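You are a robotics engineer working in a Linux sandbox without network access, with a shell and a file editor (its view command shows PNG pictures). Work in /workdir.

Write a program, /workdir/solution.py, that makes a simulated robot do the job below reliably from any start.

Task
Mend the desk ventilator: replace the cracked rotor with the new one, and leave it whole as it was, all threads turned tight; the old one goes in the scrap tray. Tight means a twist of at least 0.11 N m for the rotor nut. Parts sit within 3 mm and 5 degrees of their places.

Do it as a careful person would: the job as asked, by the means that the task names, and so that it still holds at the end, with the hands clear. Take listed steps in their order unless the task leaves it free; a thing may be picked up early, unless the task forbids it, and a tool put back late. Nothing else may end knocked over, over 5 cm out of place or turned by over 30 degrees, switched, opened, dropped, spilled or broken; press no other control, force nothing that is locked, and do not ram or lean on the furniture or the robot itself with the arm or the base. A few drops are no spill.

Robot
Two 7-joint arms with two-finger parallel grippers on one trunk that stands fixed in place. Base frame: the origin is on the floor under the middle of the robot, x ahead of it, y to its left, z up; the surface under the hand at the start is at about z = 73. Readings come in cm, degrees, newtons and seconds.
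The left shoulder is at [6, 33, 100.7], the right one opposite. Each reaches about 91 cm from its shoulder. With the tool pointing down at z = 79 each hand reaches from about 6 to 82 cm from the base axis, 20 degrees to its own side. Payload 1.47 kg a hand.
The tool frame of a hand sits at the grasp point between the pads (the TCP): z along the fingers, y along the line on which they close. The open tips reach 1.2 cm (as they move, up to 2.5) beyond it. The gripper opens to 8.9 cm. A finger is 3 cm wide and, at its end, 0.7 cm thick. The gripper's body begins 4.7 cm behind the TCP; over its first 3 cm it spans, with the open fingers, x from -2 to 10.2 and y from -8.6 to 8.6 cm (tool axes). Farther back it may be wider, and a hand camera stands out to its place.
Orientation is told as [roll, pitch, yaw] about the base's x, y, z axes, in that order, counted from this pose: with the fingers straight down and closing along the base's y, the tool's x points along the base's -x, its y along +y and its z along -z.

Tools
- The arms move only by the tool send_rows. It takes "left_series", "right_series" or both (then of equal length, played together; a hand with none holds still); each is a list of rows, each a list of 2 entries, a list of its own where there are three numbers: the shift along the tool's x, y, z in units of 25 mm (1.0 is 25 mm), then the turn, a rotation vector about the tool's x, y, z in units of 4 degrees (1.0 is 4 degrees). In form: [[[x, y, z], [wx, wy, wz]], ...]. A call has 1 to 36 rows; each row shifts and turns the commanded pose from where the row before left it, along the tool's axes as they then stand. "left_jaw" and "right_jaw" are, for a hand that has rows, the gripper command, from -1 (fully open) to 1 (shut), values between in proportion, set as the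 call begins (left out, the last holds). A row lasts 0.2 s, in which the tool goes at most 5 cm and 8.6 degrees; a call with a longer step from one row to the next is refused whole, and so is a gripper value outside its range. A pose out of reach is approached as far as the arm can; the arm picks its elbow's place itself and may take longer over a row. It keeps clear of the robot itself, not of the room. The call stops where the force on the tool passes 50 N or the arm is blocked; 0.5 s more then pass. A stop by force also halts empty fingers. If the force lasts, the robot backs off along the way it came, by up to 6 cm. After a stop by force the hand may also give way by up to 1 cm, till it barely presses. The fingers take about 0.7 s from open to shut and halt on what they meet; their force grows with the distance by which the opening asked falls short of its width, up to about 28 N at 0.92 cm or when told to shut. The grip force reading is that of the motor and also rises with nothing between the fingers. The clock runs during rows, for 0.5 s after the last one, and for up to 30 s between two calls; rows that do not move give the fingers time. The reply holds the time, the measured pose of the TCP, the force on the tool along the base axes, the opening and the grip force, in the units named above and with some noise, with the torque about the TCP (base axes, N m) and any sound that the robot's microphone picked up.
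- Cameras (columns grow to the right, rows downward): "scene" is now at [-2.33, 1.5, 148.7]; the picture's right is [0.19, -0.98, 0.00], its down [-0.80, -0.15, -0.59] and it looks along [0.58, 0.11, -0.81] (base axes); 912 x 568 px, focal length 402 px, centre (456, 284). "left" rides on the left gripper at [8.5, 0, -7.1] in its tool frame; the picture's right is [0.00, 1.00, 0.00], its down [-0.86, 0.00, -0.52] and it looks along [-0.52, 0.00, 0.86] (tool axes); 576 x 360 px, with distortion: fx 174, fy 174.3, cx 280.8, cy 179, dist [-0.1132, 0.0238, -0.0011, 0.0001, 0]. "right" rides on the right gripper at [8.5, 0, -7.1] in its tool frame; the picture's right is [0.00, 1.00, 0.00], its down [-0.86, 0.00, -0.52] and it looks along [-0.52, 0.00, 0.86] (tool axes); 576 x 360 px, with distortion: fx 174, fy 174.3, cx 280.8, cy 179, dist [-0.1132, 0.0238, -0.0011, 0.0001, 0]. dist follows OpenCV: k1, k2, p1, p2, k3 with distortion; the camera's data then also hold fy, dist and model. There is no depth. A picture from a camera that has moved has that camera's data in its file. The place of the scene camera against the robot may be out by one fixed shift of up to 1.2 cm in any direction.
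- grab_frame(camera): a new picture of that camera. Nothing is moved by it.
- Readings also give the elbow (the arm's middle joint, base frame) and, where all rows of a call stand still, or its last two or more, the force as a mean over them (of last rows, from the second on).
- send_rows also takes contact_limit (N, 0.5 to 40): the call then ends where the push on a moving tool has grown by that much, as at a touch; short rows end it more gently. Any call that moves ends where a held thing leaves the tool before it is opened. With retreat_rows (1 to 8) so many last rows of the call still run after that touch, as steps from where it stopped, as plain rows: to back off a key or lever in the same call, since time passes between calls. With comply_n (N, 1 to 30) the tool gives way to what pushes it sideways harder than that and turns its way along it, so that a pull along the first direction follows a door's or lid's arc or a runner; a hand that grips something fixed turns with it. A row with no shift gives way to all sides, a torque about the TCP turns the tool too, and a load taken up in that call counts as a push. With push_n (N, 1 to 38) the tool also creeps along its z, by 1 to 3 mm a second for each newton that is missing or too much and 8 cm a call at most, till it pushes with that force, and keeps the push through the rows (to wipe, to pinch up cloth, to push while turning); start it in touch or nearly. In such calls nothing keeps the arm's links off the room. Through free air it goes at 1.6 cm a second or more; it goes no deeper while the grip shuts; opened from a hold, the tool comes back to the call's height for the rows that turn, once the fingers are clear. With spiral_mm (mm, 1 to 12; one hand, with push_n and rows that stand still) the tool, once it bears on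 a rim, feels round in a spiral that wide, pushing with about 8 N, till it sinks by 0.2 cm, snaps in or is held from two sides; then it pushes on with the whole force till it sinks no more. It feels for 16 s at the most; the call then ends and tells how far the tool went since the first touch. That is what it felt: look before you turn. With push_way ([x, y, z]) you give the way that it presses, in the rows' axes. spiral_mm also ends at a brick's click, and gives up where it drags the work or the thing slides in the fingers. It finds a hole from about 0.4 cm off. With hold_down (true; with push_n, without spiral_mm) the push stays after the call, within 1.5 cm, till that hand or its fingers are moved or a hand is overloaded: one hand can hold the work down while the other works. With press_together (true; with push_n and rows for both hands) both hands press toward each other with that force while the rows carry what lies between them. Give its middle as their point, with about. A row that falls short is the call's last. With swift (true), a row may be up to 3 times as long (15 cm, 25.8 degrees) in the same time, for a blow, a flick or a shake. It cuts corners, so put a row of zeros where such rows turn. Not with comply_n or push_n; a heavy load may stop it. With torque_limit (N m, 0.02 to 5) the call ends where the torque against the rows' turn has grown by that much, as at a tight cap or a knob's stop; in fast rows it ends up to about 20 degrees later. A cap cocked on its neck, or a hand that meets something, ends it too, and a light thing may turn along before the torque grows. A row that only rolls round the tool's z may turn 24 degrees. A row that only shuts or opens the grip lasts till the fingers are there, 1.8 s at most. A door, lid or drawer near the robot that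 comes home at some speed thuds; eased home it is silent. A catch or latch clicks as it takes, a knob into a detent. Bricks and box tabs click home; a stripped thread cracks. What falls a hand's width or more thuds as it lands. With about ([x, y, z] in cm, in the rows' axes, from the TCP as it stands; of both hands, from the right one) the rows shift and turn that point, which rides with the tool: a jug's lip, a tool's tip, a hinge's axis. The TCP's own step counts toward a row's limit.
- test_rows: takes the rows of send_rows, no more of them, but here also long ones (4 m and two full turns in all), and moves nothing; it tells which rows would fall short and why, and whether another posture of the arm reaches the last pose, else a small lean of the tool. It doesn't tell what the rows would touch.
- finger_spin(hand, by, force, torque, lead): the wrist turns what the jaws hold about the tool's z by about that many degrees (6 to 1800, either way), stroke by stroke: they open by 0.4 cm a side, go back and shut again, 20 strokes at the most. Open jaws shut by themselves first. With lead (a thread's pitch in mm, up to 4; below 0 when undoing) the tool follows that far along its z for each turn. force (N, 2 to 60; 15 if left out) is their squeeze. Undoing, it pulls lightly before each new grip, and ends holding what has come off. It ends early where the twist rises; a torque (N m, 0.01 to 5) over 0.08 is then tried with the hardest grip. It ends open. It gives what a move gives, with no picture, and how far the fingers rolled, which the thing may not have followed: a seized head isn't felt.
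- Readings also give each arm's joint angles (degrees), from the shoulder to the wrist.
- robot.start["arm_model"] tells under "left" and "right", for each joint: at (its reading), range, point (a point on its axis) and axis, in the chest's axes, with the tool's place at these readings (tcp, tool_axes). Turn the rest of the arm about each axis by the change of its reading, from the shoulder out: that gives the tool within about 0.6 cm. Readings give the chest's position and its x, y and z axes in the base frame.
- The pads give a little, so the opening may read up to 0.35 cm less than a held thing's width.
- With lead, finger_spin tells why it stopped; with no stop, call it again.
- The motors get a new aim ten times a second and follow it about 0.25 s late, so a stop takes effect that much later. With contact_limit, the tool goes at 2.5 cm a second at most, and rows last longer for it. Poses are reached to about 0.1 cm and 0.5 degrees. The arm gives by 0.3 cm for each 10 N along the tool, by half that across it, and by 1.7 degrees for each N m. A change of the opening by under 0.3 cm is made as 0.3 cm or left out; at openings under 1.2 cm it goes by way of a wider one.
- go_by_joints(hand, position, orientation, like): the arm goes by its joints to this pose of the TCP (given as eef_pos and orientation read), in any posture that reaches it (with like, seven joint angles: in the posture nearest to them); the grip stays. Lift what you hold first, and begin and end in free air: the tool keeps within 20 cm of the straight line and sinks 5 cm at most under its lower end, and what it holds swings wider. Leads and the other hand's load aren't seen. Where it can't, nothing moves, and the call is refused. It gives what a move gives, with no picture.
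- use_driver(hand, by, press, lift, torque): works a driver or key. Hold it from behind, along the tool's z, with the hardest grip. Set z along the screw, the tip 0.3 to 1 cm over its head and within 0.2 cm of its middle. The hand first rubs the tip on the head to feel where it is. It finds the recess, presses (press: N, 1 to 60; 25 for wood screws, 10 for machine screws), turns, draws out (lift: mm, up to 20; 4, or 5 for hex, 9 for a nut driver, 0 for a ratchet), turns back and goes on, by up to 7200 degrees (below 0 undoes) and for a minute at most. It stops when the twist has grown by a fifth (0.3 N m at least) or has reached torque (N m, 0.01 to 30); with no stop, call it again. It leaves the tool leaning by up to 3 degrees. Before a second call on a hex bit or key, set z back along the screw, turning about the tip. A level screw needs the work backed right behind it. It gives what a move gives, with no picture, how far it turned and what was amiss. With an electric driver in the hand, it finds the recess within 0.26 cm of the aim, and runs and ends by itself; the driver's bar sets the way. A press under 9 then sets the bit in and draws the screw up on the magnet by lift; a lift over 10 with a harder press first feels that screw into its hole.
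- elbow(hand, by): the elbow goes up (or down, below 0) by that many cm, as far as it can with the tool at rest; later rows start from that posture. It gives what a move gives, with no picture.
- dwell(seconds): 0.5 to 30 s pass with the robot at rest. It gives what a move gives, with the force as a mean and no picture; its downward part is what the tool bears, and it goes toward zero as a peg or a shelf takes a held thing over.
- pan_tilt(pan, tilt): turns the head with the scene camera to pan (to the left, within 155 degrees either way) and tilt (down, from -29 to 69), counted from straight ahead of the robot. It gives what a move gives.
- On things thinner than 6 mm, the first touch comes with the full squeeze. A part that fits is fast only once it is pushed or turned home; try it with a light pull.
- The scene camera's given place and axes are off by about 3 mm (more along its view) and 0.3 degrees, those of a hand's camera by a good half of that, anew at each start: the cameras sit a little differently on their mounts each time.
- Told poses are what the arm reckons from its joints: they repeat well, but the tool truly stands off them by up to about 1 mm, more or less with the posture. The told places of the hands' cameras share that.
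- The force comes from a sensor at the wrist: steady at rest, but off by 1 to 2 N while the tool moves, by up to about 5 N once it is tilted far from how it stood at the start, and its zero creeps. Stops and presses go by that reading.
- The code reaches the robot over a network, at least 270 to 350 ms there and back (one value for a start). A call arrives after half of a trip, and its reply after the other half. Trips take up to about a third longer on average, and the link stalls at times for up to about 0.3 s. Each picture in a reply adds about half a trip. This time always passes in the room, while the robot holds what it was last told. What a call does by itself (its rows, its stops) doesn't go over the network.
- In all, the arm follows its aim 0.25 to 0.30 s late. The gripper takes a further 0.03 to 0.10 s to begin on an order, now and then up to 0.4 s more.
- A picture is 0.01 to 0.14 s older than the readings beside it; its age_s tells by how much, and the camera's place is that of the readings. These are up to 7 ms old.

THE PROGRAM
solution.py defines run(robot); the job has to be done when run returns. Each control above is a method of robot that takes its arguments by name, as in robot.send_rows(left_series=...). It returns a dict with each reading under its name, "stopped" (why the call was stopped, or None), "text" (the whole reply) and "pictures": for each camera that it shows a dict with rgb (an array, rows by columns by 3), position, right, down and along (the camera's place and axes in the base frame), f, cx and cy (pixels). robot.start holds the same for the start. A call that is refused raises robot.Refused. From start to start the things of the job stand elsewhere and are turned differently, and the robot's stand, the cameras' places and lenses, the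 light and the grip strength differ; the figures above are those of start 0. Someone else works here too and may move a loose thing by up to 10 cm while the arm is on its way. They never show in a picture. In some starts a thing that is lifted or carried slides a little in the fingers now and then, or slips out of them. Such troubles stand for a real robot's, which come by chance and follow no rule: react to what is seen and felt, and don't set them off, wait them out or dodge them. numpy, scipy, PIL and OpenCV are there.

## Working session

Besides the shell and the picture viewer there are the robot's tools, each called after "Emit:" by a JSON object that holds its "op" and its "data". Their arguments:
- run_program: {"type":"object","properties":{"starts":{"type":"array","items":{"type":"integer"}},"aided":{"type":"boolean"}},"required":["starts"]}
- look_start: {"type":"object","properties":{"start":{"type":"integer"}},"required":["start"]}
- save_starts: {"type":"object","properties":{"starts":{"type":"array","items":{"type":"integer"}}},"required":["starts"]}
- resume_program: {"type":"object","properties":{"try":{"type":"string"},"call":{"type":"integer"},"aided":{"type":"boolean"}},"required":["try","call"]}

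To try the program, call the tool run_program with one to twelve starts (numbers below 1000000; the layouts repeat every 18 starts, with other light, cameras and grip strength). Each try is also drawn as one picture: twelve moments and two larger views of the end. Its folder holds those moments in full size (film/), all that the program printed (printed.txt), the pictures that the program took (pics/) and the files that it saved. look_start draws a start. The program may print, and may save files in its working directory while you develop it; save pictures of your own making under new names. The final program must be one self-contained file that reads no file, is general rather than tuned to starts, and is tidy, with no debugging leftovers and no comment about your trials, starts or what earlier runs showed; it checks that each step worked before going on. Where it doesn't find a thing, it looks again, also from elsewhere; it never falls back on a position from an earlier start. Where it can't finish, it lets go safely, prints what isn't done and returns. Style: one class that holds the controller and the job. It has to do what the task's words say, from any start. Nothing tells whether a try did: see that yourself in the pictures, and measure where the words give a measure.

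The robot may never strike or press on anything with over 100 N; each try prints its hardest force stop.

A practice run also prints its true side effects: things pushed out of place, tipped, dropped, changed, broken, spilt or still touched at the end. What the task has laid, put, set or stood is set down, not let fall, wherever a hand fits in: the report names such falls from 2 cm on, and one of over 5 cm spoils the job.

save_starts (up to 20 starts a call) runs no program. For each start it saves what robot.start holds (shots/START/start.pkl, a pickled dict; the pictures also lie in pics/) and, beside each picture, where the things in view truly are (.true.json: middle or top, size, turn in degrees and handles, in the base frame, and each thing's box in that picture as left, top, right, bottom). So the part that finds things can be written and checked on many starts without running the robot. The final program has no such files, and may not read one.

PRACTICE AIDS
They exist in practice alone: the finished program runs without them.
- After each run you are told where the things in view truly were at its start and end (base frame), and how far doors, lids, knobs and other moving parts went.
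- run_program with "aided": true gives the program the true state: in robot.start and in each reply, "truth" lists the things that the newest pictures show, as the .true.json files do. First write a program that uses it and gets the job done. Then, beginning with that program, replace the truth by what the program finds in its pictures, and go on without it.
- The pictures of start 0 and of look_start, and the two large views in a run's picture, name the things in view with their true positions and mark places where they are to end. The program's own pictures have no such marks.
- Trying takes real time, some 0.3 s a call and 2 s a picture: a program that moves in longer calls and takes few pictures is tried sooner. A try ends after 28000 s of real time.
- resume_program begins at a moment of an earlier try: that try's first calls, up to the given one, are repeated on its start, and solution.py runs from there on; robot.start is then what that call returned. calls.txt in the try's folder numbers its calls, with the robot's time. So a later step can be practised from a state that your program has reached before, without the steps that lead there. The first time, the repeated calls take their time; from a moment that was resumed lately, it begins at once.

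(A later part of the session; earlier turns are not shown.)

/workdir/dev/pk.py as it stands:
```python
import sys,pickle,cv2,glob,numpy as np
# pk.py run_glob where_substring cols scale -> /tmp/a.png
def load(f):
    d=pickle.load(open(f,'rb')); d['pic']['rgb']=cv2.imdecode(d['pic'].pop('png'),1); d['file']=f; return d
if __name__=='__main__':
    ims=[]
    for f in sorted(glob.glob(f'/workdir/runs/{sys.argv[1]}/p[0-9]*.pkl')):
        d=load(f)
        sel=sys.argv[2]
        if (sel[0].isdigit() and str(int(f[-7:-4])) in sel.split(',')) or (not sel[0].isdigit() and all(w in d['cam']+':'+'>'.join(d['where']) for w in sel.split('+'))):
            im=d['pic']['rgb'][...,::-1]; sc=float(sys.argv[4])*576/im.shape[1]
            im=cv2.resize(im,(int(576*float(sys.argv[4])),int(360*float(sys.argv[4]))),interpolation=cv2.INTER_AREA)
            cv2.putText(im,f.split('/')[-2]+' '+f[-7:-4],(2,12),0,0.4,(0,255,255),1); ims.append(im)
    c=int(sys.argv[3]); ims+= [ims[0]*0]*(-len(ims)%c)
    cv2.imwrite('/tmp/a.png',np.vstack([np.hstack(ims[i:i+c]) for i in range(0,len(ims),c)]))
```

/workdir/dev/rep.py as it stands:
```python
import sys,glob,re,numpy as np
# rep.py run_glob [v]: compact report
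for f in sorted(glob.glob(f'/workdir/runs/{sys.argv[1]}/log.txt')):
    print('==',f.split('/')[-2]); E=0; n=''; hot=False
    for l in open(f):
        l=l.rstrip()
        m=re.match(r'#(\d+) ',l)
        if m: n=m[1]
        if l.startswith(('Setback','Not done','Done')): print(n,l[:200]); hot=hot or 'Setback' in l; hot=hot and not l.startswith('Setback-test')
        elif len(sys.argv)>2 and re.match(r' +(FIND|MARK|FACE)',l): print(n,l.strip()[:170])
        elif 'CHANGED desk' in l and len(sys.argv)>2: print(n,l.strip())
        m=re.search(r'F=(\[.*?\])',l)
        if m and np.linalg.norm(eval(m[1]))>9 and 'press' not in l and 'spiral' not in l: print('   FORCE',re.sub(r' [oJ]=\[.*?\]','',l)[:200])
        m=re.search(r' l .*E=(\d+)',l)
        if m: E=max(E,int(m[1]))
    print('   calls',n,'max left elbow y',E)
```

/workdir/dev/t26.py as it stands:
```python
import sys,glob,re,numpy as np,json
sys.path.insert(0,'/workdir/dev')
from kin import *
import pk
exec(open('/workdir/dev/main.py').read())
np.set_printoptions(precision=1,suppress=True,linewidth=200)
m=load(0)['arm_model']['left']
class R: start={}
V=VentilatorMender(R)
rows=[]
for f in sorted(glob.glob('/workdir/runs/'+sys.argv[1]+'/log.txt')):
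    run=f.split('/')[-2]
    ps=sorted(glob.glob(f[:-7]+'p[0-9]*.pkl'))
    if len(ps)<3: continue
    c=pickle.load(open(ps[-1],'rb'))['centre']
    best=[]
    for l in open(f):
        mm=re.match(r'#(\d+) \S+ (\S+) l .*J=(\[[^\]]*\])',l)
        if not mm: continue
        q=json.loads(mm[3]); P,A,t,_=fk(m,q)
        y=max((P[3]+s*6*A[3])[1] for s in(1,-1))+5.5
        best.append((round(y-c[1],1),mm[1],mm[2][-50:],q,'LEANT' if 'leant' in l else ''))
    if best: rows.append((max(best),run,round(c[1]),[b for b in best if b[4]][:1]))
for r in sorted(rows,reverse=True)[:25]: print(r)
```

Emit:
{"op": "run_program", "data": {"starts": [0,2,4,7,10,13,14,15], "aided": true}}

```text
start 0: the program ran to its end; ended at 1477 s after 511 calls; force stops 0; side effects: none; picture: runs/067_start0/film.png
truly, at the start (base frame, cm): new rotor middle [38.2, 9.9, 74.4], turned 17.0 degrees; front guard middle [59.0, -2.0, 87.9], turned -90.0 degrees; rotor nut middle [59.0, -2.0, 86.0], turned -90.0 degrees; guard clip middle [59.0, 8.8, 87.2], turned -90.0 degrees; guard clip middle [59.0, -12.8, 87.2], turned -90.0 degrees; cracked rotor middle [59.0, -2.6, 83.6], turned -90.0 degrees; scrap top [71.0, 25.2, 73.4], turned -70.0 degrees; herring can middle [53.7, -26.3, 77.8], turned -56.0 degrees; desk ventilator middle [59.0, -2.0, 80.1], turned -90.0 degrees
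truly, at the end (base frame, cm): new rotor middle [59.3, -1.6, 83.6], turned 33.0 degrees; front guard middle [58.7, -2.0, 87.9], turned -85.0 degrees; rotor nut middle [58.8, -2.0, 86.0], turned -91.0 degrees; guard clip middle [58.9, 8.8, 87.2], turned -115.0 degrees; guard clip middle [58.7, -12.8, 87.2], turned -169.0 degrees; cracked rotor middle [71.5, 24.8, 74.8], turned -63.0 degrees; scrap top [71.0, 25.2, 73.4], turned -70.0 degrees; tomato paste can middle [53.7, -34.6, 77.8], turned -73.0 degrees; herring can middle [53.7, -26.3, 77.8], turned -56.0 degrees; tomato paste can middle [62.0, -34.6, 77.8], turned -88.0 degrees; divider middle [64.0, -42.7, 78.2], turned -90.0 degrees; divider middle [64.0, -45.5, 78.2], turned -90.0 degrees; divider middle [64.0, -48.3, 78.2], turned -90.0 degrees; tomato paste can middle [62.0, -26.3, 77.8], turned -100.0 degrees; divider block middle [64.0, -45.5, 74.2], turned 0.0 degrees; card tray middle [62.0, -30.5, 74.7], turned -90.0 degrees
Setback-drop right clip call 91 from r=13.6 b=257 z=21.9 -> r=14.3 b=240 z=1.0 tilt 180
Setback in 'take the right clip off': the right clip is not in the fingers
Setback-test take the right clip off OK 
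Setback-drop old rotor call 284 from r=0.0 b=77 z=21.2 -> r=0.1 b=213 z=10.6 tilt 0
Setback in 'put the old rotor in the scrap tray': the old rotor is not in the fingers
Setback-test put the old rotor in the scrap tray OK 
Setback-drop left clip call 431 from r=17.6 b=182 z=22.0 -> r=19.1 b=180 z=1.0 tilt 0
Setback in 'fit the left clip': the left clip is not in the fingers
Setback-test fit the left clip OK 
Done.

start 2: the program ran to its end; ended at 806 s after 367 calls; force stops 0; side effects: cf clip is still touched; picture: runs/067_start2/film.png
truly, at the start (base frame, cm): new rotor middle [48.3, 21.4, 74.4], turned 82.0 degrees; front guard middle [59.0, -2.0, 87.9], turned -90.0 degrees; rotor nut middle [59.0, -2.0, 86.0], turned -90.0 degrees; guard clip middle [59.0, 8.8, 87.2], turned -90.0 degrees; guard clip middle [59.0, -12.8, 87.2], turned -90.0 degrees; cracked rotor middle [59.0, -2.6, 83.6], turned -90.0 degrees; scrap top [71.6, 23.5, 73.4], turned -79.0 degrees; herring can middle [53.7, -26.3, 77.8], turned -56.0 degrees; desk ventilator middle [59.0, -2.0, 80.1], turned -90.0 degrees; tomato paste can middle [53.7, -34.6, 77.8], turned -73.0 degrees; tomato paste can middle [62.0, -26.3, 77.8], turned -100.0 degrees
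truly, at the end (base frame, cm): new rotor middle [48.3, 21.4, 74.4], turned 82.0 degrees; front guard middle [59.0, -2.1, 87.9], turned -89.0 degrees; rotor nut middle [59.0, -2.0, 86.0], turned -89.0 degrees; guard clip middle [17.7, 9.9, 71.9], turned -134.0 degrees; guard clip middle [59.1, -12.8, 87.2], turned -89.0 degrees; cracked rotor middle [59.0, -2.6, 83.6], turned -89.0 degrees; scrap top [71.6, 23.5, 73.4], turned -79.0 degrees; tomato paste can middle [53.7, -34.6, 77.8], turned -73.0 degrees; herring can middle [53.7, -26.3, 77.8], turned -56.0 degrees; tomato paste can middle [62.0, -34.6, 77.8], turned -88.0 degrees; divider middle [64.0, -42.7, 78.2], turned -90.0 degrees; divider middle [64.0, -45.5, 78.2], turned -90.0 degrees; divider middle [64.0, -48.3, 78.2], turned -90.0 degrees; tomato paste can middle [62.0, -26.3, 77.8], turned -100.0 degrees; divider block middle [64.0, -45.5, 74.2], turned 0.0 degrees; card tray middle [62.0, -30.5, 74.7], turned -90.0 degrees
Setback in 'take the left clip off': the left clip is not in the fingers
Setback in 'take the left clip off': the left clip is nowhere to be seen
Setback in 'take the left clip off': the left clip is nowhere to be seen
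Setback in 'take the left clip off': the left clip is nowhere to be seen
Setback in 'take the left clip off': the left clip is nowhere to be seen
Setback in 'take the left clip off': the left clip is nowhere to be seen
Setback in 'take the left clip off': the left clip is nowhere to be seen
Setback in 'take the left clip off': the left clip is nowhere to be seen
Not done: take the left clip off; take the right clip off; take the guard off; unscrew the nut; put the old rotor in the scrap tray; fit the new rotor; screw the nut on tight; fit the guard; fit the left clip; fit the right clip

start 4: the program ran to its end; ended at 895 s after 416 calls; force stops 0; side effects: none; picture: runs/067_start4/film.png
truly, at the start (base frame, cm): new rotor middle [49.2, 34.8, 74.4], turned -109.0 degrees; front guard middle [59.0, 3.0, 87.9], turned -90.0 degrees; rotor nut middle [59.0, 3.0, 86.0], turned -90.0 degrees; guard clip middle [59.0, 13.8, 87.2], turned -90.0 degrees; guard clip middle [59.0, -7.8, 87.2], turned -90.0 degrees; cracked rotor middle [59.0, 2.4, 83.6], turned -90.0 degrees; scrap top [75.0, 29.5, 73.4], turned -77.0 degrees; herring can middle [53.7, -21.3, 77.8], turned -56.0 degrees; tomato paste can middle [53.7, -29.6, 77.8], turned -73.0 degrees; desk ventilator middle [59.0, 3.0, 80.1], turned -90.0 degrees; tomato paste can middle [62.0, -21.3, 77.8], turned -100.0 degrees; tomato paste can middle [62.0, -29.6, 77.8], turned -88.0 degrees; card tray middle [62.0, -25.5, 74.7], turned -90.0 degrees
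truly, at the end (base frame, cm): new rotor middle [49.2, 34.8, 74.4], turned -109.0 degrees; front guard middle [59.0, 3.2, 87.9], turned -91.0 degrees; rotor nut middle [59.0, 3.0, 86.0], turned -91.0 degrees; guard clip middle [38.1, 9.0, 74.0], turned -92.0 degrees; guard clip middle [71.7, -6.3, 74.3], turned -165.0 degrees; cracked rotor middle [58.9, 2.4, 83.6], turned -91.0 degrees; scrap top [75.0, 29.5, 73.4], turned -77.0 degrees; tomato paste can middle [53.7, -29.6, 77.8], turned -73.0 degrees; divider middle [64.0, -43.3, 78.2], turned -90.0 degrees; divider middle [64.0, -40.5, 78.2], turned -90.0 degrees; divider middle [64.0, -37.7, 78.2], turned -90.0 degrees; tomato paste can middle [62.0, -29.6, 77.8], turned -88.0 degrees; herring can middle [53.7, -21.3, 77.8], turned -56.0 degrees; divider block middle [64.0, -40.5, 74.2], turned 0.0 degrees; desk ventilator middle [59.0, 3.0, 80.1], turned -91.0 degrees; tomato paste can middle [62.0, -21.4, 77.8], turned -100.0 degrees
Setback-drop left clip call 52 from r=10.8 b=90 z=19.0 -> r=10.8 b=90 z=14.3 tilt 0
Setback in 'take the left clip off': the left clip is not in the fingers
Setback-test take the left clip off OK 
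Setback-drop right clip call 114 from r=10.7 b=271 z=19.1 -> r=15.5 b=323 z=1.3 tilt 110
Setback in 'take the right clip off': the right clip is not in the fingers
Setback in 'take the right clip off': the right clip is not in the fingers
Setback in 'take the right clip off': the right hand met something on its way
Setback in 'take the right clip off': the right hand met something on its way
Setback in 'take the right clip off': the right hand met something on its way
Setback in 'take the right clip off': the right hand met something on its way
Setback in 'take the right clip off': the right hand met something on its way
Setback in 'take the right clip off': the right hand met something on its way
Setback-test take the right clip off FAILED 
Not done: take the right clip off; take the guard off; unscrew the nut; put the old rotor in the scrap tray; fit the new rotor; screw the nut on tight; fit the guard; fit the left clip; fit the right clip

start 7: the program ran to its end; ended at 2212 s after 859 calls; force stops 0; side effects: cs herring high tipped; cs herring high was pushed out of place; picture: runs/067_start7/film.png
truly, at the start (base frame, cm): new rotor middle [41.8, 26.5, 74.4], turned 166.0 degrees; front guard middle [64.0, 8.0, 87.9], turned -90.0 degrees; rotor nut middle [64.0, 8.0, 86.0], turned -90.0 degrees; guard clip middle [64.0, 18.8, 87.2], turned -90.0 degrees; guard clip middle [64.0, -2.8, 87.2], turned -90.0 degrees; cracked rotor middle [64.0, 7.4, 83.6], turned -90.0 degrees; scrap top [79.7, 33.5, 73.4], turned -100.0 degrees; herring can middle [58.7, -16.3, 77.8], turned -56.0 degrees; tomato paste can middle [58.7, -24.6, 77.8], turned -73.0 degrees; desk ventilator middle [64.0, 8.0, 80.1], turned -90.0 degrees; tomato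 paste can middle [67.0, -16.3, 77.8], turned -100.0 degrees; tomato paste can middle [67.0, -24.6, 77.8], turned -88.0 degrees
truly, at the end (base frame, cm): new rotor middle [63.4, 7.8, 83.6], turned -164.0 degrees; front guard middle [63.9, 8.0, 87.9], turned -90.0 degrees; rotor nut middle [64.0, 8.0, 86.0], turned 8.0 degrees; guard clip middle [63.9, 18.8, 87.2], turned -33.0 degrees; guard clip middle [64.0, -2.8, 87.2], turned 64.0 degrees; cracked rotor middle [80.1, 32.8, 74.8], turned -65.0 degrees; scrap top [79.7, 33.5, 73.4], turned -100.0 degrees; tomato paste can middle [59.2, -24.6, 77.8], turned -75.0 degrees; desk ventilator middle [64.0, 8.0, 80.1], turned -90.0 degrees; divider middle [69.0, -38.3, 78.2], turned -90.0 degrees; divider middle [69.0, -35.5, 78.2], turned -90.0 degrees; divider middle [69.0, -32.7, 78.2], turned -90.0 degrees; tomato paste can middle [67.4, -25.7, 77.8], turned -90.0 degrees; divider block middle [69.0, -35.5, 74.2], turned 0.0 degrees; herring can middle [59.5, -16.3, 77.8], turned -59.0 degrees; tomato paste can middle [66.9, -15.8, 77.8], turned -97.0 degrees
Setback-drop left clip call 58 from r=13.5 b=145 z=22.0 -> r=12.7 b=130 z=1.0 tilt 0
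Setback in 'take the left clip off': the left clip is not in the fingers
Setback-test take the left clip off OK 
Setback-drop right clip call 137 from r=12.3 b=263 z=21.9 -> r=14.2 b=316 z=1.0 tilt 180
Setback in 'take the right clip off': the right clip is not in the fingers
Setback in 'take the right clip off': the right hand met something on its way
Setback in 'take the right clip off': the right hand met something on its way
Setback in 'take the right clip off': the right clip is not in the fingers
Setback-test take the right clip off OK 
Setback-drop nut call 447 from r=8.8 b=233 z=22.0 -> r=3.9 b=229 z=10.4 tilt 111
Setback in 'screw the nut on tight': the nut is not in the fingers
Setback in 'screw the nut on tight': the new rotor is not in the fingers
Setback-test screw the nut on tight OK 
Done.

start 10: the program ran to its end; ended at 2206 s after 833 calls; force stops 0; side effects: none; picture: runs/067_start10/film.png
truly, at the start (base frame, cm): new rotor middle [43.1, 22.6, 74.4], turned -81.0 degrees; front guard middle [59.0, -2.0, 87.9], turned -90.0 degrees; rotor nut middle [59.0, -2.0, 86.0], turned -90.0 degrees; guard clip middle [59.0, 8.8, 87.2], turned -90.0 degrees; guard clip middle [59.0, -12.8, 87.2], turned -90.0 degrees; cracked rotor middle [59.0, -2.6, 83.6], turned -90.0 degrees; scrap top [73.5, 25.2, 73.4], turned -104.0 degrees; herring can middle [53.7, -26.3, 77.8], turned -56.0 degrees; desk ventilator middle [59.0, -2.0, 80.1], turned -90.0 degrees; tomato paste can middle [53.7, -34.6, 77.8], turned -73.0 degrees; tomato paste can middle [62.0, -26.3, 77.8], turned -100.0 degrees; tomato paste can middle [62.0, -34.6, 77.8], turned -88.0 degrees
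truly, at the end (base frame, cm): new rotor middle [58.9, -2.5, 83.6], turned -80.0 degrees; front guard middle [58.8, -1.9, 87.9], turned -91.0 degrees; rotor nut middle [58.8, -1.9, 86.0], turned 46.0 degrees; guard clip middle [59.0, 8.9, 87.2], turned -91.0 degrees; guard clip middle [58.5, -12.7, 87.2], turned 117.0 degrees; cracked rotor middle [73.9, 24.8, 74.8], turned -63.0 degrees; scrap top [73.5, 25.2, 73.4], turned -104.0 degrees; tomato paste can middle [53.7, -34.6, 77.8], turned -73.0 degrees; herring can middle [53.7, -26.3, 77.8], turned -56.0 degrees; tomato paste can middle [62.0, -34.6, 77.8], turned -88.0 degrees; divider middle [64.0, -42.7, 78.2], turned -90.0 degrees; divider middle [64.0, -45.5, 78.2], turned -90.0 degrees; divider middle [64.0, -48.3, 78.2], turned -90.0 degrees; tomato paste can middle [62.0, -26.3, 77.8], turned -100.0 degrees; divider block middle [64.0, -45.5, 74.2], turned 0.0 degrees; card tray middle [62.0, -30.5, 74.7], turned -90.0 degrees
Setback-drop right clip call 83 from r=10.8 b=271 z=20.0 -> r=10.8 b=270 z=14.3 tilt 0
Setback in 'take the right clip off': the right clip is not in the fingers
Setback-test take the right clip off OK 
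Setback-drop nut call 237 from r=0.1 b=116 z=19.0 -> r=6.1 b=97 z=10.1 tilt 90
Setback in 'screw the nut on tight': the nut is not in the fingers
Setback-test screw the nut on tight OK 
Setback-drop right clip call 662 from r=12.1 b=261 z=22.0 -> r=10.8 b=89 z=14.2 tilt 0
Setback in 'fit the right clip': the right clip is not in the fingers
Setback-test fit the right clip OK 
Done.

start 13: the program ran to its end; ended at 1634 s after 583 calls; force stops 0; side effects: none; picture: runs/067_start13/film.png
truly, at the start (base frame, cm): new rotor middle [57.9, 25.9, 74.4], turned -1.0 degrees; front guard middle [59.0, 3.0, 87.9], turned -90.0 degrees; rotor nut middle [59.0, 3.0, 86.0], turned -90.0 degrees; guard clip middle [59.0, 13.8, 87.2], turned -90.0 degrees; guard clip middle [59.0, -7.8, 87.2], turned -90.0 degrees; cracked rotor middle [59.0, 2.4, 83.6], turned -90.0 degrees; scrap top [76.5, 28.3, 73.4], turned -87.0 degrees; desk ventilator middle [59.0, 3.0, 80.1], turned -90.0 degrees; herring can middle [53.7, -21.4, 77.8], turned -56.0 degrees
truly, at the end (base frame, cm): new rotor middle [59.7, 3.0, 83.6], turned -1.0 degrees; front guard middle [59.1, 3.0, 87.9], turned -90.0 degrees; rotor nut middle [59.0, 3.0, 86.0], turned -102.0 degrees; guard clip middle [59.1, 13.8, 87.2], turned -133.0 degrees; guard clip middle [59.0, -7.8, 87.2], turned 75.0 degrees; cracked rotor middle [76.9, 27.9, 74.8], turned -64.0 degrees; scrap top [76.5, 28.3, 73.4], turned -87.0 degrees; tomato paste can middle [53.7, -29.6, 77.8], turned -73.0 degrees; divider middle [64.0, -43.3, 78.2], turned -90.0 degrees; divider middle [64.0, -40.5, 78.2], turned -90.0 degrees; divider middle [64.0, -37.7, 78.2], turned -90.0 degrees; tomato paste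 can middle [62.0, -29.6, 77.8], turned -88.0 degrees; herring can middle [53.7, -21.4, 77.8], turned -56.0 degrees; desk ventilator middle [59.0, 3.0, 80.1], turned -90.0 degrees; divider block middle [64.0, -40.5, 74.2], turned 0.0 degrees; tomato paste can middle [62.0, -21.3, 77.8], turned -100.0 degrees
Setback-drop left clip call 58 from r=16.2 b=152 z=22.1 -> r=11.2 b=144 z=1.0 tilt 180
Setback in 'take the left clip off': the left clip is not in the fingers
Setback in 'take the left clip off': the left clip is not in the fingers
Setback-test take the left clip off OK 
Setback-drop right clip call 152 from r=27.7 b=238 z=21.9 -> r=30.3 b=240 z=1.0 tilt 180
Setback in 'take the right clip off': the right clip is not in the fingers
Setback-test take the right clip off OK 
Setback in 'screw the nut on tight': the nut is not in the fingers
Setback-drop nut call 440 from r=0.1 b=92 z=23.0 -> r=0.0 b=2 z=13.6 tilt 0
Setback in 'screw the nut on tight': the nut is not in the fingers
Setback-test screw the nut on tight OK 
Done.

start 14: the program ran to its end; ended at 1899 s after 715 calls; force stops 0; side effects: none; picture: runs/067_start14/film.png
truly, at the start (base frame, cm): new rotor middle [53.9, 22.8, 74.4], turned -104.0 degrees; front guard middle [64.0, -2.0, 87.9], turned -90.0 degrees; rotor nut middle [64.0, -2.0, 86.0], turned -90.0 degrees; guard clip middle [64.0, 8.8, 87.2], turned -90.0 degrees; guard clip middle [64.0, -12.8, 87.2], turned -90.0 degrees; cracked rotor middle [64.0, -2.6, 83.6], turned -90.0 degrees; scrap top [81.3, 22.7, 73.4], turned -84.0 degrees; herring can middle [58.7, -26.3, 77.8], turned -56.0 degrees; desk ventilator middle [64.0, -2.0, 80.1], turned -90.0 degrees; tomato paste can middle [58.7, -34.6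, 77.8], turned -73.0 degrees
truly, at the end (base frame, cm): new rotor middle [63.8, -2.6, 83.6], turned -76.0 degrees; front guard middle [63.6, -1.9, 87.9], turned -62.0 degrees; rotor nut middle [63.7, -1.9, 86.1], turned -77.0 degrees; guard clip middle [64.0, 8.9, 87.2], turned -76.0 degrees; guard clip middle [63.4, -12.7, 87.2], turned -49.0 degrees; cracked rotor middle [81.7, 22.1, 74.8], turned -67.0 degrees; scrap top [81.3, 22.7, 73.4], turned -84.0 degrees; tomato paste can middle [58.7, -34.6, 77.8], turned -73.0 degrees; herring can middle [58.7, -26.3, 77.8], turned -56.0 degrees; tomato paste can middle [67.0, -34.6, 77.8], turned -88.0 degrees; divider middle [69.0, -42.7, 78.2], turned -90.0 degrees; divider middle [69.0, -45.5, 78.2], turned -90.0 degrees; divider middle [69.0, -48.3, 78.2], turned -90.0 degrees; tomato paste can middle [67.0, -26.3, 77.8], turned -100.0 degrees; divider block middle [69.0, -45.5, 74.2], turned 0.0 degrees; card tray middle [67.0, -30.5, 74.7], turned -90.0 degrees
Setback-drop left clip call 60 from r=12.1 b=132 z=22.0 -> r=9.4 b=131 z=1.0 tilt 0
Setback in 'take the left clip off': the left clip is not in the fingers
Setback-test take the left clip off OK 
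Setback-drop right clip call 131 from r=10.8 b=271 z=20.0 -> r=21.7 b=300 z=1.0 tilt 180
Setback in 'take the right clip off': the right clip is not in the fingers
Setback in 'take the right clip off': the fingers met something beside the right clip
Setback-test take the right clip off OK 
Setback-drop guard call 313 from r=15.0 b=207 z=22.1 -> r=12.6 b=206 z=9.5 tilt 60
Setback in 'take the guard off': the guard is not in the fingers
Setback-test take the guard off OK 
Setback in 'fit the right clip': the right clip is not in the fingers
Done.

start 15: the program ran to its end; ended at 1559 s after 536 calls; force stops 0; side effects: none; picture: runs/067_start15/film.png
truly, at the start (base frame, cm): new rotor middle [44.1, 31.6, 74.4], turned 14.0 degrees; front guard middle [64.0, 3.0, 87.9], turned -90.0 degrees; rotor nut middle [64.0, 3.0, 86.0], turned -90.0 degrees; guard clip middle [64.0, 13.8, 87.2], turned -90.0 degrees; guard clip middle [64.0, -7.8, 87.2], turned -90.0 degrees; cracked rotor middle [64.0, 2.4, 83.6], turned -90.0 degrees; scrap top [88.3, 20.9, 73.4], turned -106.0 degrees; herring can middle [58.7, -21.4, 77.8], turned -56.0 degrees; desk ventilator middle [64.0, 3.0, 80.1], turned -90.0 degrees; tomato paste can middle [58.7, -29.7, 77.8], turned -73.0 degrees; tomato paste can middle [67.0, -21.3, 77.8], turned -100.0 degrees
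truly, at the end (base frame, cm): new rotor middle [64.1, 3.7, 83.6], turned 74.0 degrees; front guard middle [63.9, 3.1, 87.9], turned -89.0 degrees; rotor nut middle [63.9, 3.1, 86.0], turned -72.0 degrees; guard clip middle [63.7, 13.9, 87.2], turned -20.0 degrees; guard clip middle [64.2, -7.7, 87.2], turned -89.0 degrees; cracked rotor middle [88.6, 20.3, 74.8], turned -75.0 degrees; scrap top [88.3, 20.9, 73.4], turned -106.0 degrees; tomato paste can middle [58.7, -29.7, 77.8], turned -73.0 degrees; herring can middle [58.7, -21.4, 77.8], turned -56.0 degrees; divider middle [69.0, -43.3, 78.2], turned -90.0 degrees; divider middle [69.0, -40.5, 78.2], turned -90.0 degrees; tomato paste can middle [67.0, -29.6, 77.8], turned -88.0 degrees; divider middle [69.0, -37.7, 78.2], turned -90.0 degrees; desk ventilator middle [63.9, 3.1, 80.1], turned -89.0 degrees; divider block middle [69.0, -40.5, 74.2], turned 0.0 degrees; tomato paste can middle [67.0, -21.3, 77.8], turned -100.0 degrees
Setback-drop left clip call 50 from r=10.7 b=90 z=18.7 -> r=26.5 b=76 z=1.0 tilt 0
Setback in 'take the left clip off': the left clip is not in the fingers
Setback-test take the left clip off OK 
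Setback-drop nut call 230 from r=0.0 b=295 z=18.6 -> r=0.0 b=336 z=13.6 tilt 0
Setback in 'screw the nut on tight': the nut is not in the fingers
Setback-test screw the nut on tight OK 
Setback-drop left clip call 314 from r=23.1 b=77 z=21.9 -> r=24.3 b=82 z=1.0 tilt 180
Setback in 'fit the left clip': the left clip is not in the fingers
Setback-test fit the left clip OK 
Done.
```

```bash
cd /workdir && cp dev/main.py solution.py; python3 dev/rep.py '067*' | grep -E "==|FORCE" | grep -v tighten; python3 dev/t26.py '067*' | head -4; grep -E "leant|out of reach" runs/067*/log.txt | cut -c1-300 | head
```

```text
== 067_start0
== 067_start10
== 067_start13
== 067_start14
== 067_start15
== 067_start2
== 067_start4
== 067_start7
((np.float64(47.6), '359', 'take_guard_off>put_aside>park>free_place>rest', [21, -16, -4, 121, -1, 75, 78], ''), '067_start14', -2, [])
((np.float64(47.5), '339', '>make_ready>find_loose>find_loose>look_around>rest', [20, -16, -4, 121, -1, 75, -102], ''), '067_start10', -2, [])
((np.float64(47.4), '415', 'fit_clip>rest', [18, -16, -2, 122, 0, 75, 106], ''), '067_start0', -2, [])
((np.float64(47.4), '12', 'find_ventilator>calibrate>measure>travel>swing', [18, -16, -2, 122, 0, 74, -73], ''), '067_start2', -2, [])
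```

```bash
cd /workdir && ls && ls dev | head -80 && diff solution.py dev/main.py && echo same && wc -l dev/main.py && sed -n 1,420p dev/main.py
```

```text
dev
log.txt
pics
runs
shots
solution.py
start0
aid.py
base.py
bench.py
chart.py
drop1.py
drop2.py
drop3.py
e1.py
e10.py
e11.py
e12.py
e13.py
e14.py
e15.py
e16.py
e17.py
e18.py
e19.py
e2.py
e20.py
e21.py
e22.py
e23.py
e24.py
e25.py
e26.py
e27.py
e3.py
e4.py
e5.py
e6.py
e7.py
e8.py
e9.py
ed.py
f.sh
fumble.py
kin.py
last.sh
ll.sh
log.py
main.py
main_v1.py
main_v2.py
main_v3.py
main_v4.py
main_v5.py
main_v6.py
main_v7.py
main_v7a.py
main_v8.py
mkres.py
mont.py
mp.py
pk.py
rep.py
res50.py
slips.py
t1.py
t10.py
t11.py
t12.py
t13.py
t14.py
t15.py
t16.py
t17.py
t18.py
t19.py
t2.py
t20.py
t21.py
t22.py
t23.py
t24.py
t25.py
t26.py
t3.py
t4.py
t5.py
same
1151 dev/main.py
"""Mend the desk ventilator: swap its cracked rotor for the new one.

Lengths are in cm and angles in degrees; places are in the robot's base frame.
A tool's yaw is the bearing from its camera to its fingers.
"""
from collections import namedtuple
from functools import partial

import cv2
import numpy as np
from scipy import ndimage
from scipy.optimize import least_squares
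from scipy.spatial.transform import Rotation

TABLE = 73.0
CARRY = TABLE + 22.0        # tool height at which a held part clears the ventilator
LOW_CARRY = TABLE + 11.0    # and at which a small one clears the parts on the table
WALL = 50.0                 # how far to the left of the ventilator it stands
SIDE = {"left": 1, "right": -1}
OTHER = {"left": "right", "right": "left"}
SHOULDER = {"left": (6.0, 33.0), "right": (6.0, -33.0)}
REACH = {"left": (35.5, 66.5), "right": (32.5, 66.5)}       # any nearer, the left elbow meets the wall
REST = {"left": (44.0, 22.0, TABLE + 31.0), "right": (44.0, -42.0, TABLE + 31.0)}
YAW = {"left": 270, "right": -270}      # with the camera on the hand's own side
PARKING = {"left": (-21, 6), "right": (-19, -27), "guard": (-24, -12)}      # from the ventilator
WORKSPACE = (50.0, -5.0), 50.0, 0.5     # middle, half width and cell of the table's chart
FINGERTIP = 2.5             # how far nearly shut fingers reach beyond the tool point
WRIST = 24.0                # how far the wrist lies behind the tool point
CAMERA_ASIDE = 8.5          # of a hand's camera from the tool's axis
STANDOFF = 8.3              # height of the tool over what its camera measures
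ENTRY = 10.0                # how far a leaning tool comes and goes along its axis
LEANS = 0, 15, 25, 35, -15, -25, -35, -45
TIP_LEANS = -25, 50         # of the tool, where it takes and where it leaves a tumbled part
HANDOVER = np.array([49.0, -10.0, TABLE + 35.0])
UP, DOWN = (0, 0, 1), (0, 0, -1)
STILL = [[0, 0, 0], [0, 0, 0]]
TRIES = 8

# Corners of a hand in its tool's axes: fingertips, knuckles, body and camera.
HAND = np.array([(x, side * y, z) for side in (1, -1) for x, y, z in (
    (1.5, 3.5, 2.3), (-1.5, 3.5, 2.3), (0, 7, -4.5), (2, 5, -4.7), (-2, 5, -4.7), (3.7, 4.5, -12),
    (-3.7, 4.5, -12), (-6, 2, -7.5), (-6, 2, -11.5), (9, 2, -5.8), (10.2, 2, -8))])
# Heights over the table, and the ventilator's radius at each.
OUTLINE = (2.0, 2.5, 7.5, 11.5, 14.5, 17.5, 19.0), (7.2, 5.0, 5.0, 10.1, 10.1, 2.0, -2.0)
RIM_HEIGHT, RIM_RADIUS = TABLE + 13.1, 10.1
PEG_RADIUS, LUG_RADIUS = 10.8, 2.0
RING_RADIUS, RING_SAG = 9.0, 11         # of the guard, and how far it droops when held by its ring
KNOB_TOP = TABLE + 17.4
TRAY_FLOOR, TRAY_RIM, TRAY_WIDTH = TABLE + 0.4, TABLE + 2.8, 18.0
HEAVY = 5.5                 # N: more than any part weighs, and less than the ventilator
NUT_PITCH = 1.0             # mm
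NUT_TIGHT, NUT_HOME = 0.13, 0.18        # N m: tight with a margin, and firmly home

# area: what shows of its colour from above; width, play: the finger gap that holds it;
# grip, mark: heights of the tool point and of the sighted feature over its foot;
# seat: height of its foot when fitted; lead: how far it sinks into its seat;
# shape: the (bottom, top, radius) of each drum of a part small enough to tumble;
# tilt: the angle from upright at which it then lies on its side;
# lean: of the tool that holds it while it stands level.
Part = namedtuple("Part", "name hand colour area radius width grip mark seat lead shape tilt play lean",
                  defaults=((), 90, 0.45, 0))
CLIPS = {hand: Part(f"{hand} clip", hand, "red", 9.5, 1.65, 2.2, 3.15, 0.75, TABLE + 13.1, 1.2,
                    ((0.0, 0.25, 1.65), (0.25, 1.4, 0.9), (1.4, 2.1, 1.15)), 108) for hand in SIDE}
NUT = Part("nut", "left", "teal", 9.0, 1.5, 2.95, 2.9, 1.35, TABLE + 12.0, 1.0, ((0.0, 2.0, 1.5),))
GUARD = Part("guard", "left", "teal", 15.5, 9.6, 4.1, 6.05, 4.35, TABLE + 12.5, 0.6)
GUARD_RING = GUARD._replace(width=1.5, grip=6.25)
OLD_ROTOR = Part("old rotor", "left", "brown", 95.0, 7.8, 3.35, 4.2, 2.8, TABLE + 9.2, 3.8)
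NEW_ROTOR = OLD_ROTOR._replace(name="new rotor", colour="blue")
LOOKALIKE = {"left clip": CLIPS["right"], "right clip": CLIPS["left"], "nut": GUARD}

# How a loose part is reached, where it lies, how high its foot is and where its top points.
Find = namedtuple("Find", "hand yaw lean place foot top", defaults=(TABLE, UP))


class VentilatorMender:
    """Finds the parts in the pictures, moves the arms and does the job."""

    def __init__(self, robot):
        self.robot = robot
        self.state = robot.start
        self.yaw = dict.fromkeys(SIDE)          # unwrapped; None while the posture is unknown
        self.aim = dict.fromkeys(SIDE)          # the axes each tool is meant to have
        self.held = dict.fromkeys(SIDE)
        self.pressing = dict.fromkeys(SIDE, False)
        self.camera_shift = {hand: np.zeros(3) for hand in SIDE}
        self.peg_shift = {hand: np.zeros(2) for hand in SIDE}
        self.head = None
        self.view = None                        # the picture of the latest measurement
        self.chart = None                       # how much bare table lies round each spot
        self.centre = None                      # the ventilator's axis
        self.bearing = None                     # from its axis to its left peg
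        self.places = {}                        # where parts were last known to be
        self.slipped = set()                    # names of parts that have left the fingers unasked
        self.misses = []                        # the poses of the tools at each setback

    # ---------------------------------------------------------------- the job

    def run(self):
        steps = [
            ("find the ventilator", self.find_ventilator),
            ("take the left clip off", partial(self.take_clip_off, "left")),
            ("take the right clip off", partial(self.take_clip_off, "right")),
            ("take the guard off", self.take_guard_off),
            ("unscrew the nut", self.unscrew_nut),
            ("put the old rotor in the scrap tray", self.scrap_old_rotor),
            ("fit the new rotor", self.fit_new_rotor),
            ("screw the nut on tight", self.fit_nut),
            ("fit the guard", self.fit_guard),
            ("fit the left clip", partial(self.fit_clip, "left")),
            ("fit the right clip", partial(self.fit_clip, "right")),
        ]
        while steps and self.attempt(*steps[0]):
            steps.pop(0)
        self.let_go()
        print("Not done: " + "; ".join(name for name, _ in steps) if steps else "Done.")

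    def attempt(self, name, step):
        """Run a step; after a setback, free the hands and begin it again."""
        for _ in range(TRIES):
            try:
                step()
                return True
            except (RuntimeError, self.robot.Refused) as trouble:
                print(f"Setback in '{name}': {trouble}")
                self.misses += map(self.pose, SIDE)
                self.let_go()
        return False

    def let_go(self):
        """Set down what is carried, release what is not, and draw both hands back."""
        for hand in sorted(SIDE, key=lambda hand: self.held[hand] is not None):
            unload = [self.park, self.rest, self.park] if self.held[hand] else []
            for action in unload + [self.withdraw, self.rest]:
                try:
                    action(hand)
                except (RuntimeError, self.robot.Refused) as trouble:
                    print(f"Setback in clearing the {hand} hand: {trouble}")

    def find_ventilator(self):
        for hand in SIDE:
            self.swing(hand, YAW[hand])
        for picture in self.look_around():
            self.centre = self.see_part(picture, WORKSPACE[0], GUARD, GUARD.seat, within=32.0)
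            if self.centre is not None:
                break
        else:
            raise RuntimeError("the ventilator is not in sight")
        self.rest("right")
        self.survey()
        self.calibrate("left", self.centre, RIM_HEIGHT, self.see_rim)
        self.rest("left")
        clip = CLIPS["right"]
        see_clip = partial(self.see_part, part=clip, foot=clip.seat, within=2.5)
        self.calibrate("right", self.peg("right"), clip.seat + 2.8, see_clip)   # high, to see it against the table
        self.rest("right")

    def take_clip_off(self, hand):
        clip = CLIPS[hand]
        self.survey()
        self.rest("left")
        self.hold_ventilator(OTHER[hand])
        place = self.sight(hand, clip, self.peg(hand), clip.seat, YAW[hand], within=1.5)
        if place is not None:
            if clip.name not in self.places:
                self.peg_shift[hand] += place - self.peg(hand)
            self.grip(hand, clip, place, clip.seat)
            self.take(hand, clip, guided=2.5)
        self.rest(OTHER[hand])
        self.put_aside(clip)

    def take_guard_off(self):
        self.survey()
        place = self.sight("left", GUARD, self.centre, GUARD.seat, YAW["left"], within=1.5)
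        if place is not None:
            self.grip("left", GUARD, place, GUARD.seat)
            self.take("left", GUARD, guided=1.5)
        self.put_aside(GUARD)

    def unscrew_nut(self):
        self.survey()
        if self.on_shaft(NUT):
            fell_back = NUT.name in self.slipped
            self.grip("left", NUT, self.centre, NUT.seat + 0.3 * fell_back)
            if fell_back:       # it jams on the thread's first turn unless it is run on a little
                self.call("finger_spin", hand="left", by=360, lead=NUT_PITCH, force=20, torque=0.07)
            self.spin(-1, "come off", force=25)
            self.take("left", NUT, guided=1.0)
        self.put_aside(NUT)

    def scrap_old_rotor(self):
        self.survey()
        on_shaft = OLD_ROTOR.name not in self.places or self.on_shaft(OLD_ROTOR)
        tray, holds_rotor = self.find_tray()
        if holds_rotor:
            return
        place, foot = (self.centre, OLD_ROTOR.seat) if on_shaft else (self.make_ready(OLD_ROTOR), TABLE)
        lean = self.lean_for(tray)
        rotor = self.with_lean(OLD_ROTOR, lean)
        self.travel("left", place, self.toward_shoulder("left", place), lean)
        self.grip("left", rotor, place, foot)
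        self.take("left", rotor, guided=4.5)
        way = tray - self.centre
        clear = self.centre + way * min(1.0, 21.0 / np.linalg.norm(way))
        self.travel("left", clear, self.toward_shoulder("left", tray), lean)
        self.set_down("left", tray, TRAY_FLOOR)
        if not self.look_into_tray(tray)[1]:
            raise RuntimeError("the old rotor does not lie in the tray")

    def fit_new_rotor(self):
        self.survey()
        self.pick_up(NEW_ROTOR)
        self.insert(NEW_ROTOR, self.centre, NEW_ROTOR.seat + 1.0, spiral=4)
        self.release("left")
        self.survey()
        if not self.on_shaft(NEW_ROTOR):
            raise RuntimeError("the new rotor is not on the shaft")

    def fit_nut(self):
        self.survey()
        if self.on_shaft(NUT):
            self.grip("left", NUT, self.centre, NUT.seat + 0.3)
        else:
            if NUT.name in self.slipped:
                self.make_ready(NUT)
                self.survey()
                if not self.on_shaft(NEW_ROTOR):
                    self.fit_new_rotor()
            self.pick_up(NUT)
            self.insert(NUT, self.centre, NUT.seat + 0.8, spiral=3)
        self.spin(1, "twist", force=20, torque=0.07)
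        self.release("left")
        self.survey()
        if not self.on_shaft(NUT):
            raise RuntimeError("the nut is not on the shaft")
        self.tighten_nut()

    def tighten_nut(self):
        """Turn in small steps and read the twist at rest, bearing down so that the ventilator stays put."""
        self.send("left", [STILL] * 4)
        zero = self.state["left_wrist_torque"][2]
        self.grip("left", NUT, self.centre, NUT.seat)
        self.yaw["left"] = None
        self.press("left", 16)
        tight_steps = 0
        for _ in range(16):
            self.send("left", [[[0, 0, 0], [0, 0, 0.4]]] * 2 + [STILL] * 3, push_n=16)
            twist = self.state["left_wrist_torque"][2] - zero
            tight_steps += twist >= NUT_TIGHT
            if twist >= NUT_HOME or tight_steps == 6:
                self.release("left")
                return
        raise RuntimeError("the nut is not tight yet")

    def fit_guard(self):
        self.survey()
        self.pick_up(GUARD)
        self.insert(GUARD, self.centre, GUARD.seat + 0.3, spiral=3)
        self.release("left")
        self.survey()
        if self.sight("left", GUARD, self.centre, GUARD.seat, YAW["left"], within=0.4) is None:
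            raise RuntimeError("the guard sits askew")

    def fit_clip(self, hand):
        clip = CLIPS[hand]
        self.survey()
        self.rest("left")
        if np.linalg.norm(self.places[clip.name] - self.peg(hand)) < 5.0:
            self.take_clip_off(hand)
        self.pick_up(clip)
        self.travel(hand, self.peg(hand), YAW[hand])
        self.hold_ventilator(OTHER[hand])
        self.insert(clip, self.peg(hand), clip.seat + 0.9, spiral=5)
        for force in (20, 29, 38):
            if "snap" not in self.state["text"]:
                self.press(hand, force)
        if "snap" not in self.state["text"]:
            raise RuntimeError("the clip did not snap home")
        self.release(hand)
        self.rest(OTHER[hand])
        if self.sight(hand, clip, self.peg(hand), clip.seat, YAW[hand], within=1.0) is None:
            raise RuntimeError("the clip is not on its peg")
        self.rest(hand)

    # ---------------------------------------------------------------- handling

    def hold_ventilator(self, hand):
        """Press on the guard's knob with shut fingers, leaning away from the other hand."""
        self.rise(hand)
        self.jaw(hand, 0)
        axes = self.axes(225 * SIDE[hand], 25, 125 * SIDE[hand])
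        point = np.append(self.centre, KNOB_TOP) - FINGERTIP * axes[:, 2]
        self.move(hand, point + [0, 0, 6], axes)
        self.move(hand, point + [0, 0, 1.5], axes)
        self.touch(hand, point[2] - 0.8)
        self.press(hand, 30, hold_down=True)

    def press(self, hand, force, **options):
        """Push straight down, giving way to the sides."""
        self.pressing[hand] = force > 1
        self.send(hand, [STILL] * 15, push_n=force, push_way=(-self.pose(hand)[1][2]).tolist(),
                  comply_n=1, **options)

    def ease(self, hand):
        if self.pressing[hand]:
            self.press(hand, 1)

    def grip(self, hand, part, place, foot):
        point = np.append(place, foot + part.grip)
        self.jaw(hand, part.width + part.play + 1.55)
        self.settle(hand, point - 2.5 * self.aim[hand][:, 2])
        self.move(hand, point, step=0.5, contact_limit=6)
        if self.state["stopped"]:
            if np.linalg.norm(self.pose(hand)[0] - point) > 1.3:
                raise RuntimeError(f"the fingers met something beside the {part.name}")
            self.back_off(hand, 0.25)
            for gap in np.arange(part.width + part.play + 0.3, part.width - part.play - 0.7, -0.5):
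                self.jaw(hand, gap)     # by steps, since the fingers lengthen as they shut
            self.check_grip(hand, part)
        self.jaw(hand, 0)
        self.check_grip(hand, part)

    def check_grip(self, hand, part):
        self.places[part.name] = self.pose(hand)[0][:2]
        if abs(self.state[hand + "_finger_gap"] - part.width) > part.play:
            self.held[hand] = None
            self.slipped.add(part.name)
            raise RuntimeError(f"the {part.name} is not in the fingers")

    def take(self, hand, part, guided=0.0):
        """Lift a gripped part, slowly as far as its seat guides it; once free, it counts as carried."""
        if guided:
            self.held[hand] = None
            try:
                self.shift(hand, guided, step=max(0.2, guided / 12))
            finally:
                self.check_grip(hand, part)
            if self.state[hand + "_force"][2] < -HEAVY:
                self.shift(hand, -guided, step=0.15)
                raise RuntimeError(f"the {part.name} holds fast to the ventilator")
        self.held[hand] = part
        self.rise(hand, self.carrying_height(hand, self.places[part.name]))

    def pick_up(self, part):
        self.grip(part.hand, part, self.make_ready(part), TABLE)
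        self.take(part.hand, part)

    def put_aside(self, part):
        """Park a part just taken off. Of those that have fallen, a small one may stay where it stands."""
        if not self.held[part.hand]:
            (self.make_ready if part.shape else self.pick_up)(part)
        self.park(part.hand)
        self.rest("right")

    def park(self, hand, place=None, yaw=None):
        part = self.held[hand]
        if part:
            if place is None:
                self.rise(hand)
                place = self.free_place(hand, part)
            self.travel(hand, place, *self.stance(part, place, [hand], [part.lean], yaw)[1:])
            self.set_down(hand, place, TABLE)

    def set_down(self, hand, place, floor):
        part = self.held[hand]
        height = floor + part.grip
        self.move(hand, (*place, min(height + 8.0, self.pose(hand)[0][2])))
        self.move(hand, (*place, height + 2.0), step=0.5, contact_limit=6)
        if not self.state["stopped"]:
            self.touch(hand, height - 2.0)
        if self.pose(hand)[0][2] > height + 1.5:
            raise RuntimeError(f"something is in the way of the {part.name}")
        self.release(hand)

    def insert(self, part, place, entered, spiral):
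        """Lower a held part onto its seat and feel for the way in until its foot is below `entered`."""
        hand = part.hand
        self.travel(hand, place, YAW[hand])
        self.settle(hand, (*place, part.seat + part.lead + part.grip + 1.2))
        self.touch(hand, part.seat + part.grip - 1.0)
        for feels_left in (2, 1, 0):
            if self.pose(hand)[0][2] - part.grip < entered:
                break
            if not feels_left:
                self.take(hand, part, guided=0.8)
                raise RuntimeError(f"the {part.name} does not go onto its seat")
            self.pressing[hand] = True
            self.send(hand, [STILL] * 5, push_n=5, spiral_mm=spiral)
            self.ease(hand)
        self.held[hand] = None

    def spin(self, way, sign, **options):
        """Turn the nut on (way 1) or off (way -1) until the reply holds `sign`."""
        self.ease("left")
        self.yaw["left"] = None
        for _ in range(5):
            self.call("finger_spin", hand="left", by=1800 * way, lead=NUT_PITCH * way, **options)
            if sign in (self.state["stopped"] or ""):
                return
        raise RuntimeError("the nut does not run along its thread")

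    def release(self, hand):
        """Open the fingers a little and draw them back."""
        self.held[hand] = None
        self.ease(hand)
        self.jaw(hand, min(self.state[hand + "_finger_gap"] + 1.6, 8.8))
        self.back_off(hand, 3.0)

    def withdraw(self, hand):
        if self.held[hand]:
            self.touch(hand, TABLE)
        if not self.at_rest(hand):
            self.release(hand)

    # ---------------------------------------------------------------- parts that have strayed

    def make_ready(self, part):
        """Hover over a loose part and return its place; if it has strayed or tumbled, put it right first."""
        sought, leans = part, LEANS
        for _ in range(10):
            find = self.find_loose(sought, leans)
```

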